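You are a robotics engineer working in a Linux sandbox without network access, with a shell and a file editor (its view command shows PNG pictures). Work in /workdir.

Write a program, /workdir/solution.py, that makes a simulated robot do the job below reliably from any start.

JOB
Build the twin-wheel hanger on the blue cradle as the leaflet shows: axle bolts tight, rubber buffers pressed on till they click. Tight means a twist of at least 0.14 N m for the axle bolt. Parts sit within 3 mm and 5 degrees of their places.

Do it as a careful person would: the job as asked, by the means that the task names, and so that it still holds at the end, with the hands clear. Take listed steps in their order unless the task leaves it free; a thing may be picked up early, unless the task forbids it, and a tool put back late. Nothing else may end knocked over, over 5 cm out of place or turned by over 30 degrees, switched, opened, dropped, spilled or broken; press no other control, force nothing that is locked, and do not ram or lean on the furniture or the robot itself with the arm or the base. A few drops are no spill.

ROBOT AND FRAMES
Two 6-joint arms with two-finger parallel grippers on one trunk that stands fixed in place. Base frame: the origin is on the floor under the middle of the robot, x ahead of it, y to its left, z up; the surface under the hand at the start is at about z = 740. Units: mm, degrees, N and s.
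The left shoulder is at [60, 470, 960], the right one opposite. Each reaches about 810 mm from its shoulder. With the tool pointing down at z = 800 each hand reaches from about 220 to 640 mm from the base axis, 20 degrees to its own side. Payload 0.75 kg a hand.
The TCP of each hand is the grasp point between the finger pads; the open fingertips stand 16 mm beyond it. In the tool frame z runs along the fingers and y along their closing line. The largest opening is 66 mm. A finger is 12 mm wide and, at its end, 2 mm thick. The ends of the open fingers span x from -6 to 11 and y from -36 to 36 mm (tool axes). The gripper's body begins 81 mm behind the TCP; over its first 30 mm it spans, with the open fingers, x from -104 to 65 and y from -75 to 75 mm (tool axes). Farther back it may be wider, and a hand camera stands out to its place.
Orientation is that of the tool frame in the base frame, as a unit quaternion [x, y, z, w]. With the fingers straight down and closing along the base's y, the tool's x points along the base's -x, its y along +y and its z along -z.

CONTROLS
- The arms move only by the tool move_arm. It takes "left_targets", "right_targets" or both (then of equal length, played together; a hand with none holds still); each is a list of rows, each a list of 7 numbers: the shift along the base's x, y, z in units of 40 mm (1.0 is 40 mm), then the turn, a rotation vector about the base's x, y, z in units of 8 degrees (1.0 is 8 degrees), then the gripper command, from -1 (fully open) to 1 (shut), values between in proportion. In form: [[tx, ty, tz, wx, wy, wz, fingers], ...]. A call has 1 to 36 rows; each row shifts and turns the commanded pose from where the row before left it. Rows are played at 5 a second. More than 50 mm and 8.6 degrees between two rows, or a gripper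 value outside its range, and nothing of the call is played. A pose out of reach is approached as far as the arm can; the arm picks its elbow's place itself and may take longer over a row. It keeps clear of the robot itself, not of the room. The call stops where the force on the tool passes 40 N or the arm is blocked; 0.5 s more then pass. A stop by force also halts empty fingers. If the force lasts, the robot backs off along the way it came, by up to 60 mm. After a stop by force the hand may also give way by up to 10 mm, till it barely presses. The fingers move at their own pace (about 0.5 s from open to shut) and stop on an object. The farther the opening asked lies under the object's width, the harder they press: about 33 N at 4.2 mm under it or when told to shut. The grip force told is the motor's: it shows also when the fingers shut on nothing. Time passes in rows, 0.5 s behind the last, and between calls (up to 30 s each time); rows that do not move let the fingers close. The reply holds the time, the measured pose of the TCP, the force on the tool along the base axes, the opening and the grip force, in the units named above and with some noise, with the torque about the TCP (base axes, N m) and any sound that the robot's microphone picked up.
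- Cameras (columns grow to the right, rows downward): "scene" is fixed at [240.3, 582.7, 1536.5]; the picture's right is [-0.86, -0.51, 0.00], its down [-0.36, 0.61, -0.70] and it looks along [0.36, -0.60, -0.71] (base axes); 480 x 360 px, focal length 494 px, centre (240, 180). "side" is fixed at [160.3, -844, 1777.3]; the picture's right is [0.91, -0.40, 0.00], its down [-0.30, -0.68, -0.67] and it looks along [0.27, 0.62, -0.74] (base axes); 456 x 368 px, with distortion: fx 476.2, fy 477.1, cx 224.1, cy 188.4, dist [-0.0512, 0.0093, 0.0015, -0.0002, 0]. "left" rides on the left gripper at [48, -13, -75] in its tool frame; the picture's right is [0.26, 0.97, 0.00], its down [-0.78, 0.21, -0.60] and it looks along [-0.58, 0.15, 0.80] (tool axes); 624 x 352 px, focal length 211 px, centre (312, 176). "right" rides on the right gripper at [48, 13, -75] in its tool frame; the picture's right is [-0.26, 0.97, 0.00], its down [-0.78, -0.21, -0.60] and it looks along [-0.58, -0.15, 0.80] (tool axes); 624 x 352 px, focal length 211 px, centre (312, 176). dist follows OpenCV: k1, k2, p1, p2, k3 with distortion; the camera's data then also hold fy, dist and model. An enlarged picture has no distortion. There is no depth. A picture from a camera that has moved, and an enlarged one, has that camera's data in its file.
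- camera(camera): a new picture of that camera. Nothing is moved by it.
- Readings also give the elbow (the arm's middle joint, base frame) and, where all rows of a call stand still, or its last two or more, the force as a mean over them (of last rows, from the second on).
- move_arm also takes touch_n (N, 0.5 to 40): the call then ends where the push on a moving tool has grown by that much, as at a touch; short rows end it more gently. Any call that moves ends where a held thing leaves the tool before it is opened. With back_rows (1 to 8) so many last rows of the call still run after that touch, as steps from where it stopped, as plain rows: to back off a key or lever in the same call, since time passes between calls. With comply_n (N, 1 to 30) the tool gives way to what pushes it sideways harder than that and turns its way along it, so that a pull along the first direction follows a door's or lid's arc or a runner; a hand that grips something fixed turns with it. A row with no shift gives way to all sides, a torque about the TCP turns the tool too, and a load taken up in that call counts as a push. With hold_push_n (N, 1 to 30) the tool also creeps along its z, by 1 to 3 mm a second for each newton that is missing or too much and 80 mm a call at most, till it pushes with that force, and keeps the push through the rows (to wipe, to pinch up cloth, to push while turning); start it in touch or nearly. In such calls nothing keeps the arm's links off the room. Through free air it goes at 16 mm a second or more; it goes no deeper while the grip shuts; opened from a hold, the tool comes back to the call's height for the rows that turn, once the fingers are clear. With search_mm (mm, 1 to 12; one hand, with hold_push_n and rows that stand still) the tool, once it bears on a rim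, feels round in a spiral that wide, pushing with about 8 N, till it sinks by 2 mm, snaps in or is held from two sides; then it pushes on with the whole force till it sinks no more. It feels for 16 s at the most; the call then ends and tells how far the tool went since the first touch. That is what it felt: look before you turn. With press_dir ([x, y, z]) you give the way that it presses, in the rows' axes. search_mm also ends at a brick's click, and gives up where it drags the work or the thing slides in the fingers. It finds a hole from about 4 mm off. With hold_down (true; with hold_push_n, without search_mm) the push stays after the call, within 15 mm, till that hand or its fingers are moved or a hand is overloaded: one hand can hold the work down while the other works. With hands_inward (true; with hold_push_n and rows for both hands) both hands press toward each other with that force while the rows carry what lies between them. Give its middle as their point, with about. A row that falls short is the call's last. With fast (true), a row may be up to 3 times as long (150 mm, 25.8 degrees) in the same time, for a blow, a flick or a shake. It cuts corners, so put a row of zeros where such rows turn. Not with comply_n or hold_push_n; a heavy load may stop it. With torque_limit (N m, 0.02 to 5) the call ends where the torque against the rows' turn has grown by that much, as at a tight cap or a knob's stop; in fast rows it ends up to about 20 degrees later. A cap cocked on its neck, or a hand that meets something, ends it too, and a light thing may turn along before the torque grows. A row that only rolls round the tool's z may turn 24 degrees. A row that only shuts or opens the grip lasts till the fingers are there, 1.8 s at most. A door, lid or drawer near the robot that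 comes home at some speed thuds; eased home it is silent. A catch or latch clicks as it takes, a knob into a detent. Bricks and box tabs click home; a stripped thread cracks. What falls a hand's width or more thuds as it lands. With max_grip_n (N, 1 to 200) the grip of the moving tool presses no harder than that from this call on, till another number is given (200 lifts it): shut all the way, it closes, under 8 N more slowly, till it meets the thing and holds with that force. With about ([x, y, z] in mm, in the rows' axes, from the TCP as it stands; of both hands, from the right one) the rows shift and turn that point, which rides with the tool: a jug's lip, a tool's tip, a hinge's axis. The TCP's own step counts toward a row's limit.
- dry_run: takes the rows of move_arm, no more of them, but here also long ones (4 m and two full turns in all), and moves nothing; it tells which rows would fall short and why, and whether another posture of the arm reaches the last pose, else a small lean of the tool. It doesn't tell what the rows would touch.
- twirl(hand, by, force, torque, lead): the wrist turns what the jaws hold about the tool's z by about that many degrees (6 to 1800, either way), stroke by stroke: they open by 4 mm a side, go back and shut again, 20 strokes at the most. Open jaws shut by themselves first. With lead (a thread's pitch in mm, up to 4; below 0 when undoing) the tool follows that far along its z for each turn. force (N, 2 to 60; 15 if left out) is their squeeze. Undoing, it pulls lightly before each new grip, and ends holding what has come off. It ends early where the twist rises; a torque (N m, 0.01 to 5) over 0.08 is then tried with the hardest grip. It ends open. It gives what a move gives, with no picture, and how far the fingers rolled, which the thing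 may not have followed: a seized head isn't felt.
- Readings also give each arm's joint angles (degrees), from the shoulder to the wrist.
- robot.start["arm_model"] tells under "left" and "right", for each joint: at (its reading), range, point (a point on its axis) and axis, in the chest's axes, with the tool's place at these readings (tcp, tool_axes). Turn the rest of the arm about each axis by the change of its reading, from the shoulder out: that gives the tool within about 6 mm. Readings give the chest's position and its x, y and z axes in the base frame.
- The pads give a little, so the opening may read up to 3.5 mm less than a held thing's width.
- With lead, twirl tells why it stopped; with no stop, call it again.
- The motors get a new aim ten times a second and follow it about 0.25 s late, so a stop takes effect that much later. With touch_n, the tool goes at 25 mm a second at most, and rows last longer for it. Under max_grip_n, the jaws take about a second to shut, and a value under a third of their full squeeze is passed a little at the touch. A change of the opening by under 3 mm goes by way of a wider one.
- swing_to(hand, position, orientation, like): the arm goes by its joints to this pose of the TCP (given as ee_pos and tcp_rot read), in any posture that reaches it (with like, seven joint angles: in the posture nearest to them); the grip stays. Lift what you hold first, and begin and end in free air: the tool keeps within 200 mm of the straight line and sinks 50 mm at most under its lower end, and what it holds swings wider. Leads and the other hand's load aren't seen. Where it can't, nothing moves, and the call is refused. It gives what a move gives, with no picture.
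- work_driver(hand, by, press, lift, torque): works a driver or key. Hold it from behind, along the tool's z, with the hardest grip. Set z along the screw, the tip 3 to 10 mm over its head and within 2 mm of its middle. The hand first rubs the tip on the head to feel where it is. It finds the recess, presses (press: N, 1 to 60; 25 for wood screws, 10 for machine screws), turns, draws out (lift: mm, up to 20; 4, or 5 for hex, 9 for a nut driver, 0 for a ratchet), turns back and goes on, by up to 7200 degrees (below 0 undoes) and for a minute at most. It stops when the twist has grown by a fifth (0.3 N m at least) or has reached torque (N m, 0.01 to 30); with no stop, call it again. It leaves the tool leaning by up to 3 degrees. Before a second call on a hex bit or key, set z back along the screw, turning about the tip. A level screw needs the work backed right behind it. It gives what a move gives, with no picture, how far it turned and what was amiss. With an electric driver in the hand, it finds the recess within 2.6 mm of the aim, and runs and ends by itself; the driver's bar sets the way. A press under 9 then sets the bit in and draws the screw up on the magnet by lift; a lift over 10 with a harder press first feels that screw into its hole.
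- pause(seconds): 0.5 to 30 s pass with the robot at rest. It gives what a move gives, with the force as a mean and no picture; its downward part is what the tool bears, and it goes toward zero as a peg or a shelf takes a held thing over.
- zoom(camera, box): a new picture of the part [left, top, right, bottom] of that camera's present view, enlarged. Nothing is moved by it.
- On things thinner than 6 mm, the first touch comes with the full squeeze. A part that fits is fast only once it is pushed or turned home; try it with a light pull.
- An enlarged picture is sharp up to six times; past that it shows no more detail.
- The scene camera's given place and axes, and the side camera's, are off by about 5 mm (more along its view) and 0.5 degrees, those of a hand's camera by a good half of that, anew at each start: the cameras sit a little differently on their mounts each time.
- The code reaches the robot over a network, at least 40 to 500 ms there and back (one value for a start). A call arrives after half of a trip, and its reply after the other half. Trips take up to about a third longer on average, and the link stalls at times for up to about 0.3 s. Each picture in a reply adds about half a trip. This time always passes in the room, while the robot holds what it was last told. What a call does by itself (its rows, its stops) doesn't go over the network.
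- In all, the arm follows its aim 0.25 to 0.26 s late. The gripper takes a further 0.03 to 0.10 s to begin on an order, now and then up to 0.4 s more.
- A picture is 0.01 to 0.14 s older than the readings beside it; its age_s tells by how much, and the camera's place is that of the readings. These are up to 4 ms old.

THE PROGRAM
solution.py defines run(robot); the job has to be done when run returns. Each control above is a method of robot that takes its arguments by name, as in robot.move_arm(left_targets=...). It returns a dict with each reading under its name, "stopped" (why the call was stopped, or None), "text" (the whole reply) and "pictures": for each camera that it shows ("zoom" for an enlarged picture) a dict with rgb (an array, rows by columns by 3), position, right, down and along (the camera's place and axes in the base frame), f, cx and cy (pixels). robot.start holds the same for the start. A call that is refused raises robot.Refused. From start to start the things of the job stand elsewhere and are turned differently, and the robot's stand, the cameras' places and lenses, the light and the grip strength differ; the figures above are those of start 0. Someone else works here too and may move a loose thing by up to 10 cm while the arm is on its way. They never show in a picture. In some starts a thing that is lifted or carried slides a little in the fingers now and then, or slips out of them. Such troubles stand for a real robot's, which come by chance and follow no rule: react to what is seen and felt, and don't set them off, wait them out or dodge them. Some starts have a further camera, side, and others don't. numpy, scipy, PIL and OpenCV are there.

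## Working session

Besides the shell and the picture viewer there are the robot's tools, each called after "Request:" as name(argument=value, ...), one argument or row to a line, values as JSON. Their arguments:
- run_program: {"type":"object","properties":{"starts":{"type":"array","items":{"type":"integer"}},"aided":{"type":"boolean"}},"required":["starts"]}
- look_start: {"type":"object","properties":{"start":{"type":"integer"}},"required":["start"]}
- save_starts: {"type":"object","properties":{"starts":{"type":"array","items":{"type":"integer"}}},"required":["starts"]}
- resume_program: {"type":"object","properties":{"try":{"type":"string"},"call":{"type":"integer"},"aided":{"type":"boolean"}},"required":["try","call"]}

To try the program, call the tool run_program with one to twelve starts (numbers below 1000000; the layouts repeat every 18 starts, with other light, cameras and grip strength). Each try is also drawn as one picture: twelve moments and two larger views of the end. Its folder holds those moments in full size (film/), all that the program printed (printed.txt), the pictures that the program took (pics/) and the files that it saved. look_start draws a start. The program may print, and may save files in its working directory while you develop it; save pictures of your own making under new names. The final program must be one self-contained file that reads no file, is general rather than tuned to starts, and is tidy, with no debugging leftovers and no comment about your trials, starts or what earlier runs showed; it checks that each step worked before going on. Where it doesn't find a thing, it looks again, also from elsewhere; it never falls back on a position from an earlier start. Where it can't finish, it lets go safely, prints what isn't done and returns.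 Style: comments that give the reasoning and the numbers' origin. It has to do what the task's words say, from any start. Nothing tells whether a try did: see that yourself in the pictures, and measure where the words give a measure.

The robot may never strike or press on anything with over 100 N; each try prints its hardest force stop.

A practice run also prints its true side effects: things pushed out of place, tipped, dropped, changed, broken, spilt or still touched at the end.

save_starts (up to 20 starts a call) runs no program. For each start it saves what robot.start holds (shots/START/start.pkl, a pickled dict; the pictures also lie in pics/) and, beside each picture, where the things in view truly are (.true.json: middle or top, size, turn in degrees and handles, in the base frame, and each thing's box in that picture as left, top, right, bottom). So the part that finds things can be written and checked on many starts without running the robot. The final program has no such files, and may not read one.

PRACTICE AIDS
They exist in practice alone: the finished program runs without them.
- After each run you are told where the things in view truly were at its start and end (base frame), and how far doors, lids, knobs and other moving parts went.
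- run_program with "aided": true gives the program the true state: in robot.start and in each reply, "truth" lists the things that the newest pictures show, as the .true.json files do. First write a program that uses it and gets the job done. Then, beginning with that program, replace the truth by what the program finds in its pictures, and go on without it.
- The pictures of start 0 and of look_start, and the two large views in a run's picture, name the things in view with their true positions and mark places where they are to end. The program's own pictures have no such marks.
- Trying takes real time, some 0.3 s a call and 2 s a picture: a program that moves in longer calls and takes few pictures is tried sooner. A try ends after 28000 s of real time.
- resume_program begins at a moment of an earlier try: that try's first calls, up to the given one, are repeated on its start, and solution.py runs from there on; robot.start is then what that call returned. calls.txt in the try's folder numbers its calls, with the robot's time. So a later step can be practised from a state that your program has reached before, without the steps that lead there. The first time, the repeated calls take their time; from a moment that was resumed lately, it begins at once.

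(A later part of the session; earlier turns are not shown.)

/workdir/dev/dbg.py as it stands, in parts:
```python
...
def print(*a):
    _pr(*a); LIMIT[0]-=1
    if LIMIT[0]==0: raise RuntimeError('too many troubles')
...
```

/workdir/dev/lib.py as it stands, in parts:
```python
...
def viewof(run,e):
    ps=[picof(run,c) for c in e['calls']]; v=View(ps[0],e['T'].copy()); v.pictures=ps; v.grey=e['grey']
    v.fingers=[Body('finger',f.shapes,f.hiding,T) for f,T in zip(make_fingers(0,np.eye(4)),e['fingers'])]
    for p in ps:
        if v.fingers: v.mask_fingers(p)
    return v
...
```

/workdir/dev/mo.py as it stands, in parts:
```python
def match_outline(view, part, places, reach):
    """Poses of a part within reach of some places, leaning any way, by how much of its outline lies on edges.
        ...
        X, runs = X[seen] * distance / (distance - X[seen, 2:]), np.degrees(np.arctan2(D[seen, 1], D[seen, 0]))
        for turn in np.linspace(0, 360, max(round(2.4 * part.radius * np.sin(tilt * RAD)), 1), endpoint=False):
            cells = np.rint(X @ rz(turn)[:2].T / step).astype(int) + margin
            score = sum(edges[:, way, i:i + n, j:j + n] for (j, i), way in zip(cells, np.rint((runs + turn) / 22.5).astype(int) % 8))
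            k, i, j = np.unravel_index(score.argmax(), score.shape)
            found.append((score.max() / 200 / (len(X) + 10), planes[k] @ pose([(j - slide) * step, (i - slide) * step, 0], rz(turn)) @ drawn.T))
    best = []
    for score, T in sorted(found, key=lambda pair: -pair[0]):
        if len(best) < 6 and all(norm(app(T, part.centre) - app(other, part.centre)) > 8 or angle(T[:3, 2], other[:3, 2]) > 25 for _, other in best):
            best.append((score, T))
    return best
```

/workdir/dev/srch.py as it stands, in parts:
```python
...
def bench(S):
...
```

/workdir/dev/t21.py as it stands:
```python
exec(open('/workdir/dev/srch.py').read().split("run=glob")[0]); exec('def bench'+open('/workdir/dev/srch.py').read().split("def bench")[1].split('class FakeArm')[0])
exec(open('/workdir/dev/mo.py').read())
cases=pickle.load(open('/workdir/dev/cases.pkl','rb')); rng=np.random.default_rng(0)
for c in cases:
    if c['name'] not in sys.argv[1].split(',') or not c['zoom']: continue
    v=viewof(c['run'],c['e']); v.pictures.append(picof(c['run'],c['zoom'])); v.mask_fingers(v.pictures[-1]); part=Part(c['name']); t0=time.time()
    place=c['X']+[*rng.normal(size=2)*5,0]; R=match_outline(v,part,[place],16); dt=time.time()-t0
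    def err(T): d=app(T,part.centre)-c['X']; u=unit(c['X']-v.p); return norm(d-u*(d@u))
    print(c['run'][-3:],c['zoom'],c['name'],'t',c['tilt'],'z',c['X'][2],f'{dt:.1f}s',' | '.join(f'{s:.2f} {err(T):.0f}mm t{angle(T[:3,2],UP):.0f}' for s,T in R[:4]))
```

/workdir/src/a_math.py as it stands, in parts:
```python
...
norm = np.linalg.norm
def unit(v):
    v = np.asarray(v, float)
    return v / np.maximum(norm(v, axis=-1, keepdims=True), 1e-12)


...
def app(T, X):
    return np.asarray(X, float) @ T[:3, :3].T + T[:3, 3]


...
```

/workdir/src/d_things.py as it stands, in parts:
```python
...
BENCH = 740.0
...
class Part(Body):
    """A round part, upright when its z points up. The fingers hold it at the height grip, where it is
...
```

```bash
cd /workdir && cat > dev/t23.py <<'E'
arg=__import__('sys').argv[1]; __import__('sys').argv[1:]=[]
exec(open('/workdir/dev/t22.py').read())
for c in cases:
    if c['name']!=arg: continue
    v=viewof(c['run'],c['e']); t0=time.time(); B=bench(c['e']['bodies']+c['e']['scene']); part=Part(arg)
    P=np.array([(c['lost'][0]+x,c['lost'][1]+y,BENCH+16) for x in range(-120,121,60) for y in range(-120,121,60)])
    R=match_outline(v,part,P,32); dt=time.time()-t0
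    def err(T): d=app(T,part.centre)-c['X']; u=unit(c['X']-v.p); return norm(d-u*(d@u))
    print(c['run'][-3:],c['e']['n'],'t',c['tilt'],'z',int(c['X'][2]),'d',int(norm((c['X']-c['lost'])[:2])),int(norm(c['X']-v.p)),f'{dt:.1f}s',' '.join(f'{s:.2f}{"*" if err(T)<8 else ""}' for s,T in R))
E
sed -i 's/> 8 or angle(T\[:3, 2\], other\[:3, 2\]) > 25 for/> 8 + 12 * (len(places) > 1) or (len(places) == 1 and angle(T[:3, 2], other[:3, 2]) > 25) for/' dev/mo.py; python3 dev/t23.py washer; python3 dev/t23.py bolt
```

```text
198 471 t 0 z 761 d 10 342 0.3s 0.51* 0.49 0.45 0.43 0.38 0.32
198 493 t 103 z 750 d 20 360 0.3s 0.47 0.46 0.44 0.43 0.38 0.34
198 499 t 103 z 750 d 20 321 0.3s 0.49 0.48* 0.48 0.43 0.41 0.38
198 508 t 103 z 750 d 20 409 0.3s 0.44 0.44 0.42 0.36 0.34 0.32
198 515 t 103 z 750 d 20 402 0.3s 0.46 0.44 0.44 0.39 0.35 0.30
198 522 t 103 z 750 d 20 326 0.3s 0.53 0.44 0.39* 0.33 0.32 0.32
198 529 t 103 z 750 d 20 436 0.3s 0.42 0.41 0.41 0.40 0.39 0.39*
200 513 t 73 z 750 d 59 308 0.3s 0.55 0.49 0.43* 0.36 0.36 0.35
200 520 t 73 z 750 d 59 358 0.3s 0.52 0.51 0.49 0.39 0.37* 0.37
200 529 t 73 z 750 d 59 361 0.3s 0.58 0.48* 0.40 0.39 0.36
200 537 t 73 z 750 d 59 438 0.3s 0.47 0.43 0.41 0.40 0.38* 0.38
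200 545 t 73 z 750 d 59 368 0.3s 0.50 0.48 0.44 0.44 0.41 0.38
200 552 t 73 z 750 d 59 243 0.3s 0.59 0.42* 0.39 0.38 0.37 0.37
200 559 t 73 z 750 d 59 391 0.3s 0.49 0.48 0.34 0.32 0.31 0.30
200 589 t 180 z 761 d 91 287 0.3s 0.53* 0.50 0.44 0.42 0.42 0.38
200 596 t 180 z 761 d 91 381 0.3s 0.51* 0.51 0.50* 0.47 0.38 0.37
200 605 t 180 z 761 d 91 366 0.3s 0.48 0.44 0.44 0.40 0.37 0.36
200 625 t 180 z 761 d 91 331 0.3s 0.58* 0.49 0.44 0.38 0.36 0.36
200 632 t 180 z 761 d 91 370 0.3s 0.45 0.45* 0.35 0.35 0.33 0.32
200 640 t 180 z 761 d 91 474 0.3s 0.48* 0.46* 0.43 0.42 0.41 0.41
202 700 t 180 z 741 d 12 361 0.3s 0.55* 0.49 0.38 0.36 0.32
207 536 t 180 z 741 d 32 358 0.3s 0.53* 0.46 0.38 0.35 0.35 0.31
207 595 t 0 z 761 d 26 328 0.3s 0.47* 0.43 0.40 0.33 0.29
208 677 t 0 z 757 d 74 356 0.3s 0.59* 0.48 0.42 0.36 0.30 0.30
208 701 t 28 z 783 d 19 315 0.3s 0.53 0.52 0.35 0.34
208 717 t 28 z 783 d 19 354 0.3s 0.50 0.48 0.42 0.35 0.33 0.33
208 727 t 28 z 783 d 19 355 0.3s 0.52 0.50 0.43* 0.38 0.38 0.38
208 734 t 28 z 783 d 19 376 0.3s 0.49 0.41* 0.35 0.34 0.33 0.32
208 756 t 28 z 783 d 19 421 0.3s 0.51* 0.49 0.48 0.41 0.41 0.39
210 458 t 0 z 762 d 41 336 0.3s 0.50 0.50 0.50* 0.36 0.31 0.30
210 486 t 27 z 784 d 17 327 0.3s 0.50 0.47 0.38 0.33 0.33
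210 509 t 27 z 784 d 17 288 0.3s 0.53 0.50 0.34
210 516 t 27 z 784 d 17 315 0.3s 0.52 0.52 0.43 0.36 0.34 0.33
210 522 t 27 z 784 d 17 414 0.3s 0.41* 0.39* 0.37 0.36 0.34 0.33
212 613 t 0 z 741 d 70 374 0.3s 0.57* 0.52 0.41 0.35 0.35 0.34
212 658 t 180 z 741 d 84 416 0.3s 0.53 0.53 0.35 0.34 0.34 0.32
213 537 t 0 z 757 d 53 323 0.3s 0.60* 0.48 0.40 0.39 0.37 0.36
213 607 t 165 z 760 d 50 346 0.3s 0.58* 0.52 0.50 0.37 0.35 0.35
215 604 t 55 z 749 d 27 293 0.3s 0.49 0.40 0.34 0.33 0.30 0.29
215 613 t 55 z 749 d 27 348 0.3s 0.43 0.40 0.37* 0.35 0.32
215 621 t 55 z 749 d 27 377 0.3s 0.47 0.44 0.37 0.33
215 630 t 55 z 749 d 27 382 0.3s 0.54 0.46 0.44 0.35 0.35 0.34
215 638 t 55 z 749 d 27 379 0.3s 0.44 0.43 0.30 0.29 0.27 0.26
215 653 t 55 z 749 d 27 415 0.3s 0.43* 0.42* 0.41 0.35 0.35 0.32
198 582 t 65 z 760 d 29 352 1.5s 0.47 0.46 0.43 0.40 0.38* 0.35
198 591 t 65 z 760 d 29 321 1.4s 0.43 0.42 0.41 0.40 0.40* 0.39
198 595 t 65 z 760 d 29 319 1.4s 0.45 0.43* 0.38 0.37 0.37 0.36
198 605 t 65 z 760 d 29 267 1.4s 0.45 0.44 0.44 0.43 0.43* 0.42
198 630 t 65 z 760 d 29 395 1.4s 0.47 0.46 0.42 0.42* 0.42 0.38
198 666 t 56 z 790 d 14 316 1.4s 0.45 0.41 0.41 0.40 0.37 0.37
198 672 t 56 z 790 d 14 277 1.4s 0.46 0.43 0.40 0.37 0.35 0.32
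198 678 t 56 z 790 d 14 356 1.4s 0.37 0.37 0.36 0.35 0.34 0.33
198 686 t 56 z 790 d 14 323 1.4s 0.44 0.43* 0.43 0.43 0.41 0.40*
198 693 t 56 z 790 d 14 380 1.4s 0.47 0.43 0.41 0.40 0.40 0.38
198 712 t 56 z 790 d 14 368 1.4s 0.48* 0.47 0.41 0.41 0.41 0.41
200 771 t 80 z 747 d 74 344 1.6s 0.47 0.44 0.41* 0.36 0.32 0.32
200 801 t 80 z 747 d 45 399 1.6s 0.47 0.47 0.40 0.40 0.39* 0.39
202 853 t 80 z 747 d 23 335 1.5s 0.44 0.44 0.36* 0.29 0.28 0.27
202 878 t 109 z 756 d 17 317 1.5s 0.49 0.45 0.42 0.37* 0.34 0.33
205 800 t 80 z 763 d 25 329 1.6s 0.47 0.38 0.35 0.32* 0.30 0.30
207 660 t 80 z 747 d 47 377 1.4s 0.47 0.37 0.37* 0.36 0.36 0.36
207 680 t 64 z 764 d 36 369 1.4s 0.43 0.41 0.38 0.37* 0.36 0.36
207 690 t 64 z 764 d 36 362 1.5s 0.42 0.42 0.42* 0.42* 0.41 0.36
207 700 t 64 z 764 d 36 319 1.5s 0.43 0.38 0.38* 0.38* 0.35 0.35
207 710 t 64 z 764 d 36 329 1.5s 0.44* 0.39 0.37 0.36 0.35 0.35
207 731 t 64 z 764 d 36 391 1.5s 0.44 0.41 0.39 0.35 0.35 0.32
208 892 t 80 z 763 d 13 337 1.4s 0.45 0.43 0.37 0.35* 0.33 0.31
208 903 t 80 z 763 d 13 347 1.4s 0.47 0.44 0.41* 0.38 0.36 0.36
208 925 t 80 z 747 d 132 366 1.4s 0.50 0.40 0.38 0.37* 0.36 0.34
210 682 t 80 z 747 d 116 438 1.4s 0.43 0.42 0.37 0.37 0.35 0.31
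210 699 t 80 z 747 d 116 409 1.4s 0.43 0.36 0.34* 0.33 0.32 0.30
212 807 t 77 z 763 d 105 315 1.4s 0.48 0.42* 0.41 0.41 0.39 0.37
212 817 t 77 z 763 d 105 317 1.4s 0.46* 0.45 0.43 0.38 0.35 0.35
212 828 t 77 z 763 d 105 333 1.4s 0.41* 0.35 0.35 0.32 0.32 0.32
212 834 t 77 z 763 d 105 374 1.4s 0.50* 0.40 0.38 0.36 0.36 0.36
212 859 t 77 z 763 d 105 339 1.4s 0.46 0.45 0.43* 0.42 0.39 0.37
213 691 t 80 z 763 d 3 342 1.4s 0.44 0.40 0.39 0.37* 0.34 0.32
213 701 t 80 z 763 d 3 349 1.4s 0.47 0.45 0.44 0.44 0.36 0.32
213 733 t 80 z 768 d 52 322 1.4s 0.46 0.45* 0.42 0.42 0.41 0.34
215 749 t 80 z 747 d 78 341 1.4s 0.40* 0.34 0.32 0.32 0.30 0.30
```

```bash
cd /workdir && ls && wc -l src/*.py dev/*.py | tail -70
```

```text
dev
pics
runs
shots
solution.py
src
start0
    17 dev/an7.py
     7 dev/an8.py
    22 dev/an9.py
    49 dev/ba1.py
    39 dev/ba2.py
    34 dev/ba3.py
    12 dev/bar.py
    12 dev/barstat.py
     4 dev/build.py
    38 dev/calib.py
    77 dev/dbg.py
    13 dev/drops.py
    29 dev/e1.py
     8 dev/ed.py
    37 dev/err1.py
    29 dev/err2.py
    53 dev/fing.py
     8 dev/fits.py
    10 dev/fr.py
    30 dev/g.py
    54 dev/geo.py
    10 dev/geo2.py
    37 dev/geo3.py
    18 dev/ins.py
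     9 dev/jit.py
    49 dev/kin.py
    40 dev/lab.py
     8 dev/lagstat.py
    24 dev/lay.py
    45 dev/lib.py
    27 dev/lost.py
     5 dev/m1.py
    22 dev/mh.py
    34 dev/mo.py
    14 dev/mont.py
     8 dev/moves.py
     5 dev/notes.py
    40 dev/off.py
    20 dev/p_body.py
    21 dev/plansim.py
    13 dev/prof.py
    15 dev/pt.py
    11 dev/reloc.py
    13 dev/show.py
    19 dev/slips.py
    31 dev/srch.py
    17 dev/stud.py
     5 dev/sv.py
    10 dev/t1.py
    29 dev/t10.py
    17 dev/t11.py
    17 dev/t12.py
    58 dev/t2.py
    26 dev/t20.py
     9 dev/t21.py
    23 dev/t22.py
     9 dev/t23.py
    13 dev/t3.py
    13 dev/t4.py
    38 dev/t5.py
    17 dev/t6.py
    27 dev/t7.py
     8 dev/t8.py
     8 dev/t9.py
     7 dev/tt.py
    11 dev/tw.py
     1 dev/x.py
    20 dev/xd.py
     1 dev/xp.py
  4047 total
```

```bash
cd /workdir && cat src/a_math.py src/b_shapes.py src/c_vision.py
```

```text
from contextlib import contextmanager
from copy import copy
from functools import lru_cache, partial
from itertools import product

import cv2
import numpy as np
from scipy.optimize import linprog
from scipy.spatial import ConvexHull
from scipy.spatial.transform import Rotation


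# ----------------------------------------------------------------------------------------------
# Poses (4 x 4 matrices, mm and degrees)
# ----------------------------------------------------------------------------------------------

UP = np.array([0.0, 0.0, 1.0])
RAD = np.pi / 180
norm = np.linalg.norm


def unit(v):
    v = np.asarray(v, float)
    return v / np.maximum(norm(v, axis=-1, keepdims=True), 1e-12)


def rot(v):
    return Rotation.from_rotvec(np.array(v, float), degrees=True).as_matrix()


def rotvec(R):
    return Rotation.from_matrix(np.array(R)).as_rotvec(degrees=True)


def rx(a):
    c, s = np.cos(a * RAD), np.sin(a * RAD)
    return np.array([[1, 0, 0], [0, c, -s], [0, s, c]])


def ry(a):
    c, s = np.cos(a * RAD), np.sin(a * RAD)
    return np.array([[c, 0, s], [0, 1, 0], [-s, 0, c]])


def rz(a):
    c, s = np.cos(a * RAD), np.sin(a * RAD)
    return np.array([[c, -s, 0], [s, c, 0], [0, 0, 1]])


def pose(p=(0, 0, 0), R=None):
    T = np.eye(4)
    T[:3, 3] = p
    if R is not None:
        T[:3, :3] = R
    return T


def raised(T, height):
    return pose(height * UP) @ T


def level(T, z):
    """The same place and heading, lying level at a height."""
    return pose([*T[:2, 3], z], rz(heading(T[:, 0])))


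def inv(T):
    return pose(-T[:3, :3].T @ T[:3, 3], T[:3, :3].T)


def app(T, X):
    return np.asarray(X, float) @ T[:3, :3].T + T[:3, 3]


def about(point, R):
    """The motion that turns everything by R about a point."""
    point = np.asarray(point, float)
    return pose(point - R @ point, R)


def wrap(a, period=360.0):
    return (a + period / 2) % period - period / 2


def heading(v):
    return np.degrees(np.arctan2(v[1], v[0]))


def angle(a, b):
    return np.degrees(np.arccos(np.clip(unit(a) @ unit(b), -1, 1)))


def turn_onto(a, b):
    """The shortest rotation that takes direction a to direction b."""
    return rot(unit(np.cross(a, b)) * angle(a, b))


# ----------------------------------------------------------------------------------------------
# Shapes: each gives its outline as seen from an eye, where rays hit it and how far points are from it
# ----------------------------------------------------------------------------------------------

# Typical colours. Only the direction of the contrast between two of them is used.
COLOURS = dict(bench=(150, 152, 150), blue=(95, 135, 175), wood=(225, 190, 140), dark=(55, 55, 58),
               brass=(150, 108, 20), red=(175, 45, 40), white=(245, 238, 220), zinc=(205, 205, 208),
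               steel=(150, 150, 150), black=(18, 18, 17), hole=(30, 27, 22))
MATERIAL = {name: i for i, name in enumerate(COLOURS)}


def along(a, b, step):
    """Points spread along a straight edge, clear of its corners, with their direction."""
    n = max(1, int(norm(b - a) / step))
    s = (np.arange(n)[:, None] + 0.5) / n
    return a + s * (b - a), np.tile(unit(b - a), (n, 1))


def circle(centre, radius, step):
    a = np.linspace(0, 2 * np.pi, max(12, int(2 * np.pi * radius / step)), endpoint=False)
    out = np.c_[np.cos(a), np.sin(a), 0 * a]
    return centre + radius * out, np.cross(UP, out), out


class Hull:
    """The convex solid round some corners. With creases, edges between two seen faces count too."""

    def __init__(self, corners, material, creases=False):
        self.corners, self.material, self.creases = np.array(corners, float), MATERIAL[material], creases
        hull = ConvexHull(self.corners)
        planes, face = np.unique(hull.equations.round(5) + 0.0, axis=0, return_inverse=True)
        self.normals, self.offsets, face = planes[:, :3], -planes[:, 3], face.ravel()
        self.edges = []
        for i, triangle in enumerate(hull.simplices):
            for k, j in enumerate(hull.neighbors[i]):
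                if face[i] < face[j]:
                    a, b = self.corners[np.delete(triangle, k)]
                    forward = np.cross(b - a, self.corners[triangle[k]] - a) @ self.normals[face[i]] > 0
                    self.edges.append((*((a, b) if forward else (b, a)), face[i], face[j]))

    def outline(self, eye, step):
        """Edges run anticlockwise round the faces that are turned to the eye."""
        front = self.normals @ eye > self.offsets
        return [along(*((a, b) if front[f] else (b, a)), step) for a, b, f, g in self.edges
                if front[f] != front[g] or (self.creases and front[f])]

    def hit(self, eye, rays):
        slope = rays @ self.normals.T
        slope[abs(slope) < 1e-9] = 1e-9
        t = (self.offsets - self.normals @ eye) / slope
        enter = np.where(slope < 0, t, -np.inf).max(1)
        leave = np.where(slope >= 0, t, np.inf).min(1)
        return np.where((enter < leave) & (enter > 0), enter, np.inf)

    def gap(self, X):
        return (X @ self.normals.T - self.offsets).max(1)


def box(x0, x1, y0, y1, z0, z1, material, creases=False):
    return Hull(list(product((x0, x1), (y0, y1), (z0, z1))), material, creases)


class Cylinder:
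    """An upright cylinder; ends tells which of its two rims are sharp enough to be measured."""

    def __init__(self, x, y, radius, z0, z1, material, ends=(True, True), creases=False):
        self.centre, self.radius, self.z0, self.z1 = np.array([x, y, 0.0]), radius, z0, z1
        self.material, self.ends, self.creases = MATERIAL[material], ends, creases

    def outline(self, eye, step):
        edges = []
        for z, sign, sharp in ((self.z0, -1, self.ends[0]), (self.z1, 1, self.ends[1])):
            X, T, out = circle(self.centre + z * UP, self.radius, step)
            wall, face = ((eye - X) * out).sum(1) > 0, sign * (eye[2] - z) > 0
            keep = ((wall != face) | (self.creases and face)) & sharp
            edges.append((X[keep], T[keep] * (sign if face else -sign)))
        d = (eye - self.centre)[:2]
        if norm(d) > 1.3 * self.radius:
            for sign in (1, -1):
                p = self.centre + rz(heading(d) + sign * np.degrees(np.arccos(self.radius / norm(d))))[:, 0] * self.radius
                edges.append(along(*[p + self.z0 * UP, p + self.z1 * UP][::sign], step))
        return edges

    def hit(self, eye, rays):
        o = (eye - self.centre)[:2]
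        a, b = np.maximum((rays[:, :2] ** 2).sum(1), 1e-12), rays[:, :2] @ o
        disc = b * b - a * (o @ o - self.radius ** 2)
        root = np.sqrt(np.maximum(disc, 0))
        tz = (np.array([self.z0, self.z1]) - eye[2]) / np.where(abs(rays[:, 2:]) < 1e-9, 1e-9, rays[:, 2:])
        enter, leave = np.maximum((-b - root) / a, tz.min(1)), np.minimum((-b + root) / a, tz.max(1))
        return np.where((disc > 0) & (enter < leave) & (enter > 0), enter, np.inf)

    def gap(self, X):
        return np.maximum(norm(X[:, :2] - self.centre[:2], axis=1) - self.radius, np.maximum(self.z0 - X[:, 2], X[:, 2] - self.z1))


class Spot:
    """A round mark, such as the mouth of a hole, on a face that looks up (1) or down (-1)."""

    def __init__(self, x, y, radius, z, material, facing=1):
        self.centre, self.radius, self.material = np.array([x, y, z + 0.02 * facing]), radius, MATERIAL[material]
        self.facing, self.creases = facing, True

    def outline(self, eye, step):
        X, T, _ = circle(self.centre, self.radius, step)
        return [(X, self.facing * T)] if self.facing * (eye[2] - self.centre[2]) > 0 else []

    def hit(self, eye, rays):
        t = self.facing * (self.centre[2] - eye[2]) / np.minimum(self.facing * rays[:, 2], -1e-9)
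        inside = norm(eye[:2] + t[:, None] * rays[:, :2] - self.centre[:2], axis=1) < self.radius
        return np.where(inside & (t > 0), t, np.inf)

    def gap(self, X):
        return norm(X - self.centre, axis=1)


class Body:
    """A rigid thing: shapes to be measured, further ones that only hide things, and a pose."""

    def __init__(self, name, shapes, hiding=(), T=None):
        self.name, self.shapes, self.hiding, self.T = name, list(shapes), list(hiding), T
        self.held, self.centre = False, np.zeros(3)

    @property
    def p(self):
        return self.T[:3, 3]

    @property
    def middle(self):
        return app(self.T, self.centre)

    def outline(self, eye, step):
        local = app(inv(self.T), eye)
        found = [(X, D, np.full(len(X), i)) for i, s in enumerate(self.shapes) for X, D in s.outline(local, step)]
        X, D, index = (np.concatenate(part) for part in zip(*found, (np.zeros((0, 3)), np.zeros((0, 3)), np.zeros(0, int))))
        return app(self.T, X), D @ self.T[:3, :3].T, index

    def gap(self, X):
        """How far the nearest of these points is outside the body (a lower bound; below 0 inside)."""
        local = app(inv(self.T), X)
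        return min(shape.gap(local).min() for shape in self.shapes + self.hiding)


def cast(bodies, eye, rays):
    """Distance and material of what each unit ray meets first (the bench if nothing else)."""
    depth, material = np.full(len(rays), np.inf), np.full(len(rays), MATERIAL['bench'])
    for body in bodies:
        local, local_rays = app(inv(body.T), eye), rays @ body.T[:3, :3]
        for shape in body.shapes + body.hiding:
            t = shape.hit(local, local_rays)
            material[t < depth] = shape.material
            depth = np.minimum(depth, t)
    return depth, material


# ----------------------------------------------------------------------------------------------
# Pictures, and fitting the outlines of known shapes to the edges in them
# ----------------------------------------------------------------------------------------------

def tones(rgb):
    """Log brightness and two log colour ratios: their steps don't change with light or colour cast."""
    r, g, b = np.moveaxis(np.log(np.asarray(rgb, np.float32) + 14), -1, 0)
    return np.stack([(r + 2 * g + b) / 4, 1.4 * (r - b), 1.4 * (r + b - 2 * g)], -1)


def contrast_table():
    """For each inner and outer material the direction of the step across their edge; 0 if unknown."""
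    t = tones(list(COLOURS.values())) * [0.5, 1, 1]
    table = unit(t[None] - t[:, None])
    steel = MATERIAL['steel']
    for other, name in enumerate(COLOURS):
        if name in ('blue', 'wood', 'brass', 'red'):
            table[steel, other, 0] = table[other, steel, 0] = 0
        elif name not in ('black', 'hole'):       # bright steel mirrors both light and dark
            table[steel, other] = table[other, steel] = 0
    return unit(table)


CONTRAST = contrast_table()
FAINT, CLEAR = 0.012, 0.05      # edge strengths (log units a pixel): above the grain, and beyond doubt


class Picture:
    def __init__(self, data):
        self.rgb = np.ascontiguousarray(data['rgb'])
        self.f, self.centre = data['f'], np.array([data['cx'], data['cy']])
        self.size = np.array(self.rgb.shape[1::-1])
        u, _, vt = np.linalg.svd(np.array([data['right'], data['down'], data['along']], float).T)
        self.read = pose(data['position'], u @ vt)      # the camera's pose as the motors tell it
        self.tones = tones(cv2.GaussianBlur(self.rgb.astype(np.float32), (0, 0), 0.7))
        self.blocked = np.zeros(self.rgb.shape[:2], np.uint8)

    def project(self, X):
        return X[..., :2] / np.maximum(X[..., 2:], 1e-3) * self.f + self.centre

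    def rays(self, uv):
        n = (np.asarray(uv, float) - self.centre) / self.f
        return unit(np.concatenate([n, np.ones_like(n[..., :1])], -1))

    def sample(self, image, uv):
        uv = (uv - 0.5).astype(np.float32)
        return cv2.remap(image, uv[..., 0], uv[..., 1], cv2.INTER_LINEAR, borderMode=cv2.BORDER_REPLICATE)

    def shows(self, uv, margin=3, over_fingers=False):
        inside = ((uv > margin) & (uv < self.size - margin)).all(-1)
        col, row = np.moveaxis(np.clip(uv, 0, self.size - 1).astype(int), -1, 0)
        return inside & (over_fingers | (self.blocked[row, col] == 0))


class View:
    """Pictures that one camera took at rest. T is the best guess of that camera's true pose."""

    def __init__(self, picture, T):
        self.pictures, self.T, self.read = [picture], T, picture.read
        self.fingers = []       # posed in the camera's frame

    @property
    def p(self):
        return self.T[:3, 3]

    def camera(self, picture):
        return self.T @ inv(self.read) @ picture.read

    def mask_fingers(self, picture):
        step = 4
        uv = np.stack(np.meshgrid(*[np.arange(step / 2, n, step) for n in picture.size]), -1)
        depth, _ = cast(self.fingers, np.zeros(3), picture.rays(uv.reshape(-1, 2)))
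        mask = cv2.resize(np.isfinite(depth).reshape(uv.shape[:2]).astype(np.uint8), picture.rgb.shape[1::-1],
                          interpolation=cv2.INTER_NEAREST)
        picture.blocked = cv2.dilate(mask, np.ones((2 * step + 1, 2 * step + 1), np.uint8))

    def project(self, X, picture=None):
        picture = picture or self.pictures[0]
        return picture.project(app(inv(self.camera(picture)), X))

    def on_plane(self, uv, z, picture=None):
        picture = picture or self.pictures[0]
        C = self.camera(picture)
        rays = picture.rays(uv) @ C[:3, :3].T
        return C[:3, 3] + rays * ((z - C[2, 3]) / np.minimum(rays[..., 2], -1e-3))[..., None]


class Edges:
    """The visible outline points of one body in one picture."""

    def __init__(self, view, picture, body, scene, spacing=5.0):
        self.view, self.picture, self.body = view, picture, body
        C = view.camera(picture)
        eye = C[:3, 3]
        X, D, index = body.outline(eye, float(np.clip(spacing * norm(body.p - eye) / picture.f, 0.5, 6)))
        Xc = app(inv(C), X)
        uv = picture.project(Xc)
        keep = (Xc[:, 2] > 15) & picture.shows(uv, 3, body.held)
        X, D, Xc, uv, index = X[keep], D[keep], Xc[keep], uv[keep], index[keep]
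        run = unit(picture.project(Xc + 0.1 * D @ C[:3, :3]) - uv)
        normal = np.c_[-run[:, 1], run[:, 0]]
        # A ray just inside and one just outside the edge tell if it is hidden, and what lies behind it.
        distance = norm(Xc, axis=1)
        side = normal * (0.15 * picture.f / distance)[:, None]
        fingers = [Body(f.name, f.shapes, f.hiding, view.T @ f.T) for f in view.fingers if body.held]
        depth, material = cast([body] + [b for b in scene if b is not body] + fingers, eye,
                               picture.rays(np.r_[uv - side, uv + side]) @ C[:3, :3].T)
        (inside, outside), (inner, outer) = depth.reshape(2, -1), material.reshape(2, -1)
        own = np.array([s.material for s in body.shapes])[index]
        creases = np.array([getattr(s, 'creases', False) for s in body.shapes])[index]
        keep = (np.minimum(inside, outside) > distance - 1.5) & (inner == own) & ((outer != own) | creases)
        self.X, self.uv, self.normal, self.index = X[keep], uv[keep], normal[keep], index[keep]
        self.local = app(inv(body.T), self.X)
        self.contrast = CONTRAST[own[keep], outer[keep]]
        self.by_brightness = ~self.contrast.any(1) | (own[keep] == MATERIAL['brass'])       # glare washes brass out

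    def __len__(self):
        return len(self.X)

    def profile(self, reach):
        """Strength of an edge of the expected kind at each pixel step across the outline, and the brightness there."""
        steps = np.arange(-reach - 1, reach + 2.0)
        uv = self.uv[:, None] + steps[:, None] * self.normal[:, None]
        run = np.c_[self.normal[:, 1], -self.normal[:, 0]][:, None]
        values = sum(self.picture.sample(self.picture.tones, uv + k * run) for k in (-1.3, 0, 1.3)) / 3
        slope = (values[:, 2:] - values[:, :-2]) / 2
        strength = np.maximum((slope * self.contrast[:, None]).sum(2), abs(slope[..., 0]) * self.by_brightness[:, None])
        return strength * self.picture.shows(uv[:, 1:-1], 1, self.body.held), np.exp(values[:, 1:-1, 0])

    def peaks(self, reach):
        """The edges in each profile: their places to a fraction of a pixel, and how clear each is. The place
        is taken from the plain brightness, as its logarithm pulls a blurred edge toward the darker side."""
        strength, brightness = self.profile(reach)
        slope, strength = strength * brightness, strength[:, 1:-1]
        left, mid, right = slope[:, :-2], slope[:, 1:-1], slope[:, 2:]
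        is_peak = (mid > left) & (mid >= right) & (strength > FAINT)
        place = np.arange(1 - reach, reach) + 0.5 * (left - right) / np.minimum(left - 2 * mid + right, -1e-9) * is_peak
        return place, is_peak * strength / (strength + CLEAR)

    def jacobian(self, freedom):
        """Pixels across the outline for a standard deviation of each of the freedom's six moves."""
        sign = sum(1 if thing is self.body else -1 if thing is self.view else 0 for thing in freedom.things)
        if sign == 0:
            return np.zeros((len(self), 6))
        C = self.view.camera(self.picture)
        Xc = app(inv(C), self.X)
        g = np.c_[self.normal, -(self.normal * Xc[:, :2]).sum(1) / Xc[:, 2]] * self.picture.f / Xc[:, 2:] @ C[:3, :3].T
        F = freedom.frame
        return sign * np.c_[g @ F[:3, :3], np.cross(self.X - F[:3, 3], g) @ F[:3, :3] * RAD] @ freedom.root


class Freedom:
    """Bodies or views that may move as one, by 3 shifts and 3 turns in a frame's axes. Sigma gives six
    standard deviations or their covariance; after a fit, doubt is the covariance that is left."""

    def __init__(self, things, sigma, frame=None):
        self.things = things if isinstance(things, list) else [things]
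        self.doubt = np.diag(np.maximum(sigma, 1e-4) ** 2) if np.ndim(sigma) == 1 else sigma
        self.root = np.linalg.cholesky(self.doubt)
        self.frame = pose(self.things[0].p) if frame is None else frame.copy()
        self.steps = np.zeros(6)        # how far it has moved, in standard deviations

    @property
    def moved(self):
        return self.root @ self.steps

    def move(self, steps):
        step = self.root @ steps
        shift = self.frame[:3, :3] @ step[:3]
        motion = pose(shift) @ about(self.frame[:3, 3], rot(self.frame[:3, :3] @ step[3:]))
        for thing in self.things:
            thing.T = motion @ thing.T
        self.frame[:3, 3] += shift
        self.steps = self.steps + steps


def stacked(edges, freedoms):
    return np.vstack([np.hstack([e.jacobian(f) for f in freedoms]) for e in edges])


def search(edges, freedoms, reach):
    """Cross-entropy search for the move that lays the most outline on edges, far from the first guess."""
    moved = np.concatenate([f.steps for f in freedoms])
    J = stacked(edges, freedoms)
    strength = np.vstack([e.profile(reach)[0] for e in edges])
    thin = slice(None, None, len(J) // 300 + 1)
    J, strength = J[thin].astype(np.float32), strength[thin]
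    strength = np.pad(strength ** 2 / (strength ** 2 + CLEAR ** 2), ((0, 0), (1, 1))).astype(np.float32)
    rng, rows = np.random.default_rng(0), np.arange(len(J))
    draws = rng.normal(size=(3000, len(moved))) - moved
    draws[0] = 0
    for slack in np.geomspace(max(reach / 8, 1.5), 1.0, 7):
        width = 2 * int(slack / 2) + 1
        wide = cv2.GaussianBlur(cv2.dilate(strength, np.ones((1, width))), (2 * int(2 * slack) + 1, 1), slack * 0.7)
        columns = np.clip(np.rint(draws.astype(np.float32) @ J.T) + reach + 1, 0, 2 * reach + 2).astype(int)
        score = wide[rows, columns].mean(1) - 0.003 * ((draws + moved) ** 2).sum(1)
        best = draws[np.argsort(-score)[:30]]
        # New draws round the best ones, scattered so that the outline moves by about the slack.
        scatter = np.linalg.cholesky(np.linalg.inv(J.T @ J / len(J) / (0.6 * slack) ** 2 + 6 * np.eye(len(moved))))
        draws = np.r_[best, best[rng.integers(0, 30, 900)] + rng.normal(size=(900, len(moved))) @ scatter.T]
    for i, f in enumerate(freedoms):
        f.move(best[0, 6 * i:6 * i + 6])


def fit(views, bodies, freedoms, scene=(), coarse=True):
    """Moves the freedoms till the bodies' outlines lie on the pictures' edges.

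    Returns, for each body, the share of its visible outline that was found and the number of points."""
    views = views if isinstance(views, list) else [views]
    scene = list(dict.fromkeys([*bodies, *scene]))

    def outlines():
        found = [Edges(v, p, b, scene) for v in views for p in v.pictures for b in bodies]
        return [e for e in found if len(e)]

    for scale in (2.5, 0.8) if coarse else ():
        edges = outlines()
        if edges:
            spread = norm(stacked(edges, freedoms), axis=1)
            search(edges, freedoms, int(np.clip(scale * np.percentile(spread, 80), 5, 90)))
    result = {b: (0.0, 0) for b in bodies}
    for gate in (5.0, 3.0, 2.0):
        edges = outlines()
        if not edges:
            break
        J = stacked(edges, freedoms)
        place, clear = map(np.vstack, zip(*(e.peaks(8) for e in edges)))
        moved = np.concatenate([f.steps for f in freedoms])
        step, rows = np.zeros(len(moved)), np.arange(len(J))
        for _ in range(6):
            miss = place - (J @ step)[:, None]
            weight = clear * np.maximum(1 - (miss / gate) ** 2, 0) ** 2
            pick = weight.argmax(1)
            # Neighbouring points share their errors, so each counts as if it were 1.5 pixels unsure.
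            w = weight[rows, pick] / 1.5 ** 2
            H = J.T @ (J * w[:, None]) + np.eye(len(moved))
            step = np.linalg.solve(H, J.T @ (w * place[rows, pick]) - moved)
        for i, f in enumerate(freedoms):
            own = slice(6 * i, 6 * i + 6)
            f.move(step[own])
            f.doubt = f.root @ np.linalg.inv(H)[own, own] @ f.root.T
        good = (abs(miss[rows, pick]) < 1.3) & (clear[rows, pick] > 0.25)
        owner = np.concatenate([np.full(len(e), bodies.index(e.body)) for e in edges])
        result = {b: (float(good[owner == i].sum() / max((owner == i).sum(), 1)), int((owner == i).sum()))
                  for i, b in enumerate(bodies)}
    return result
```

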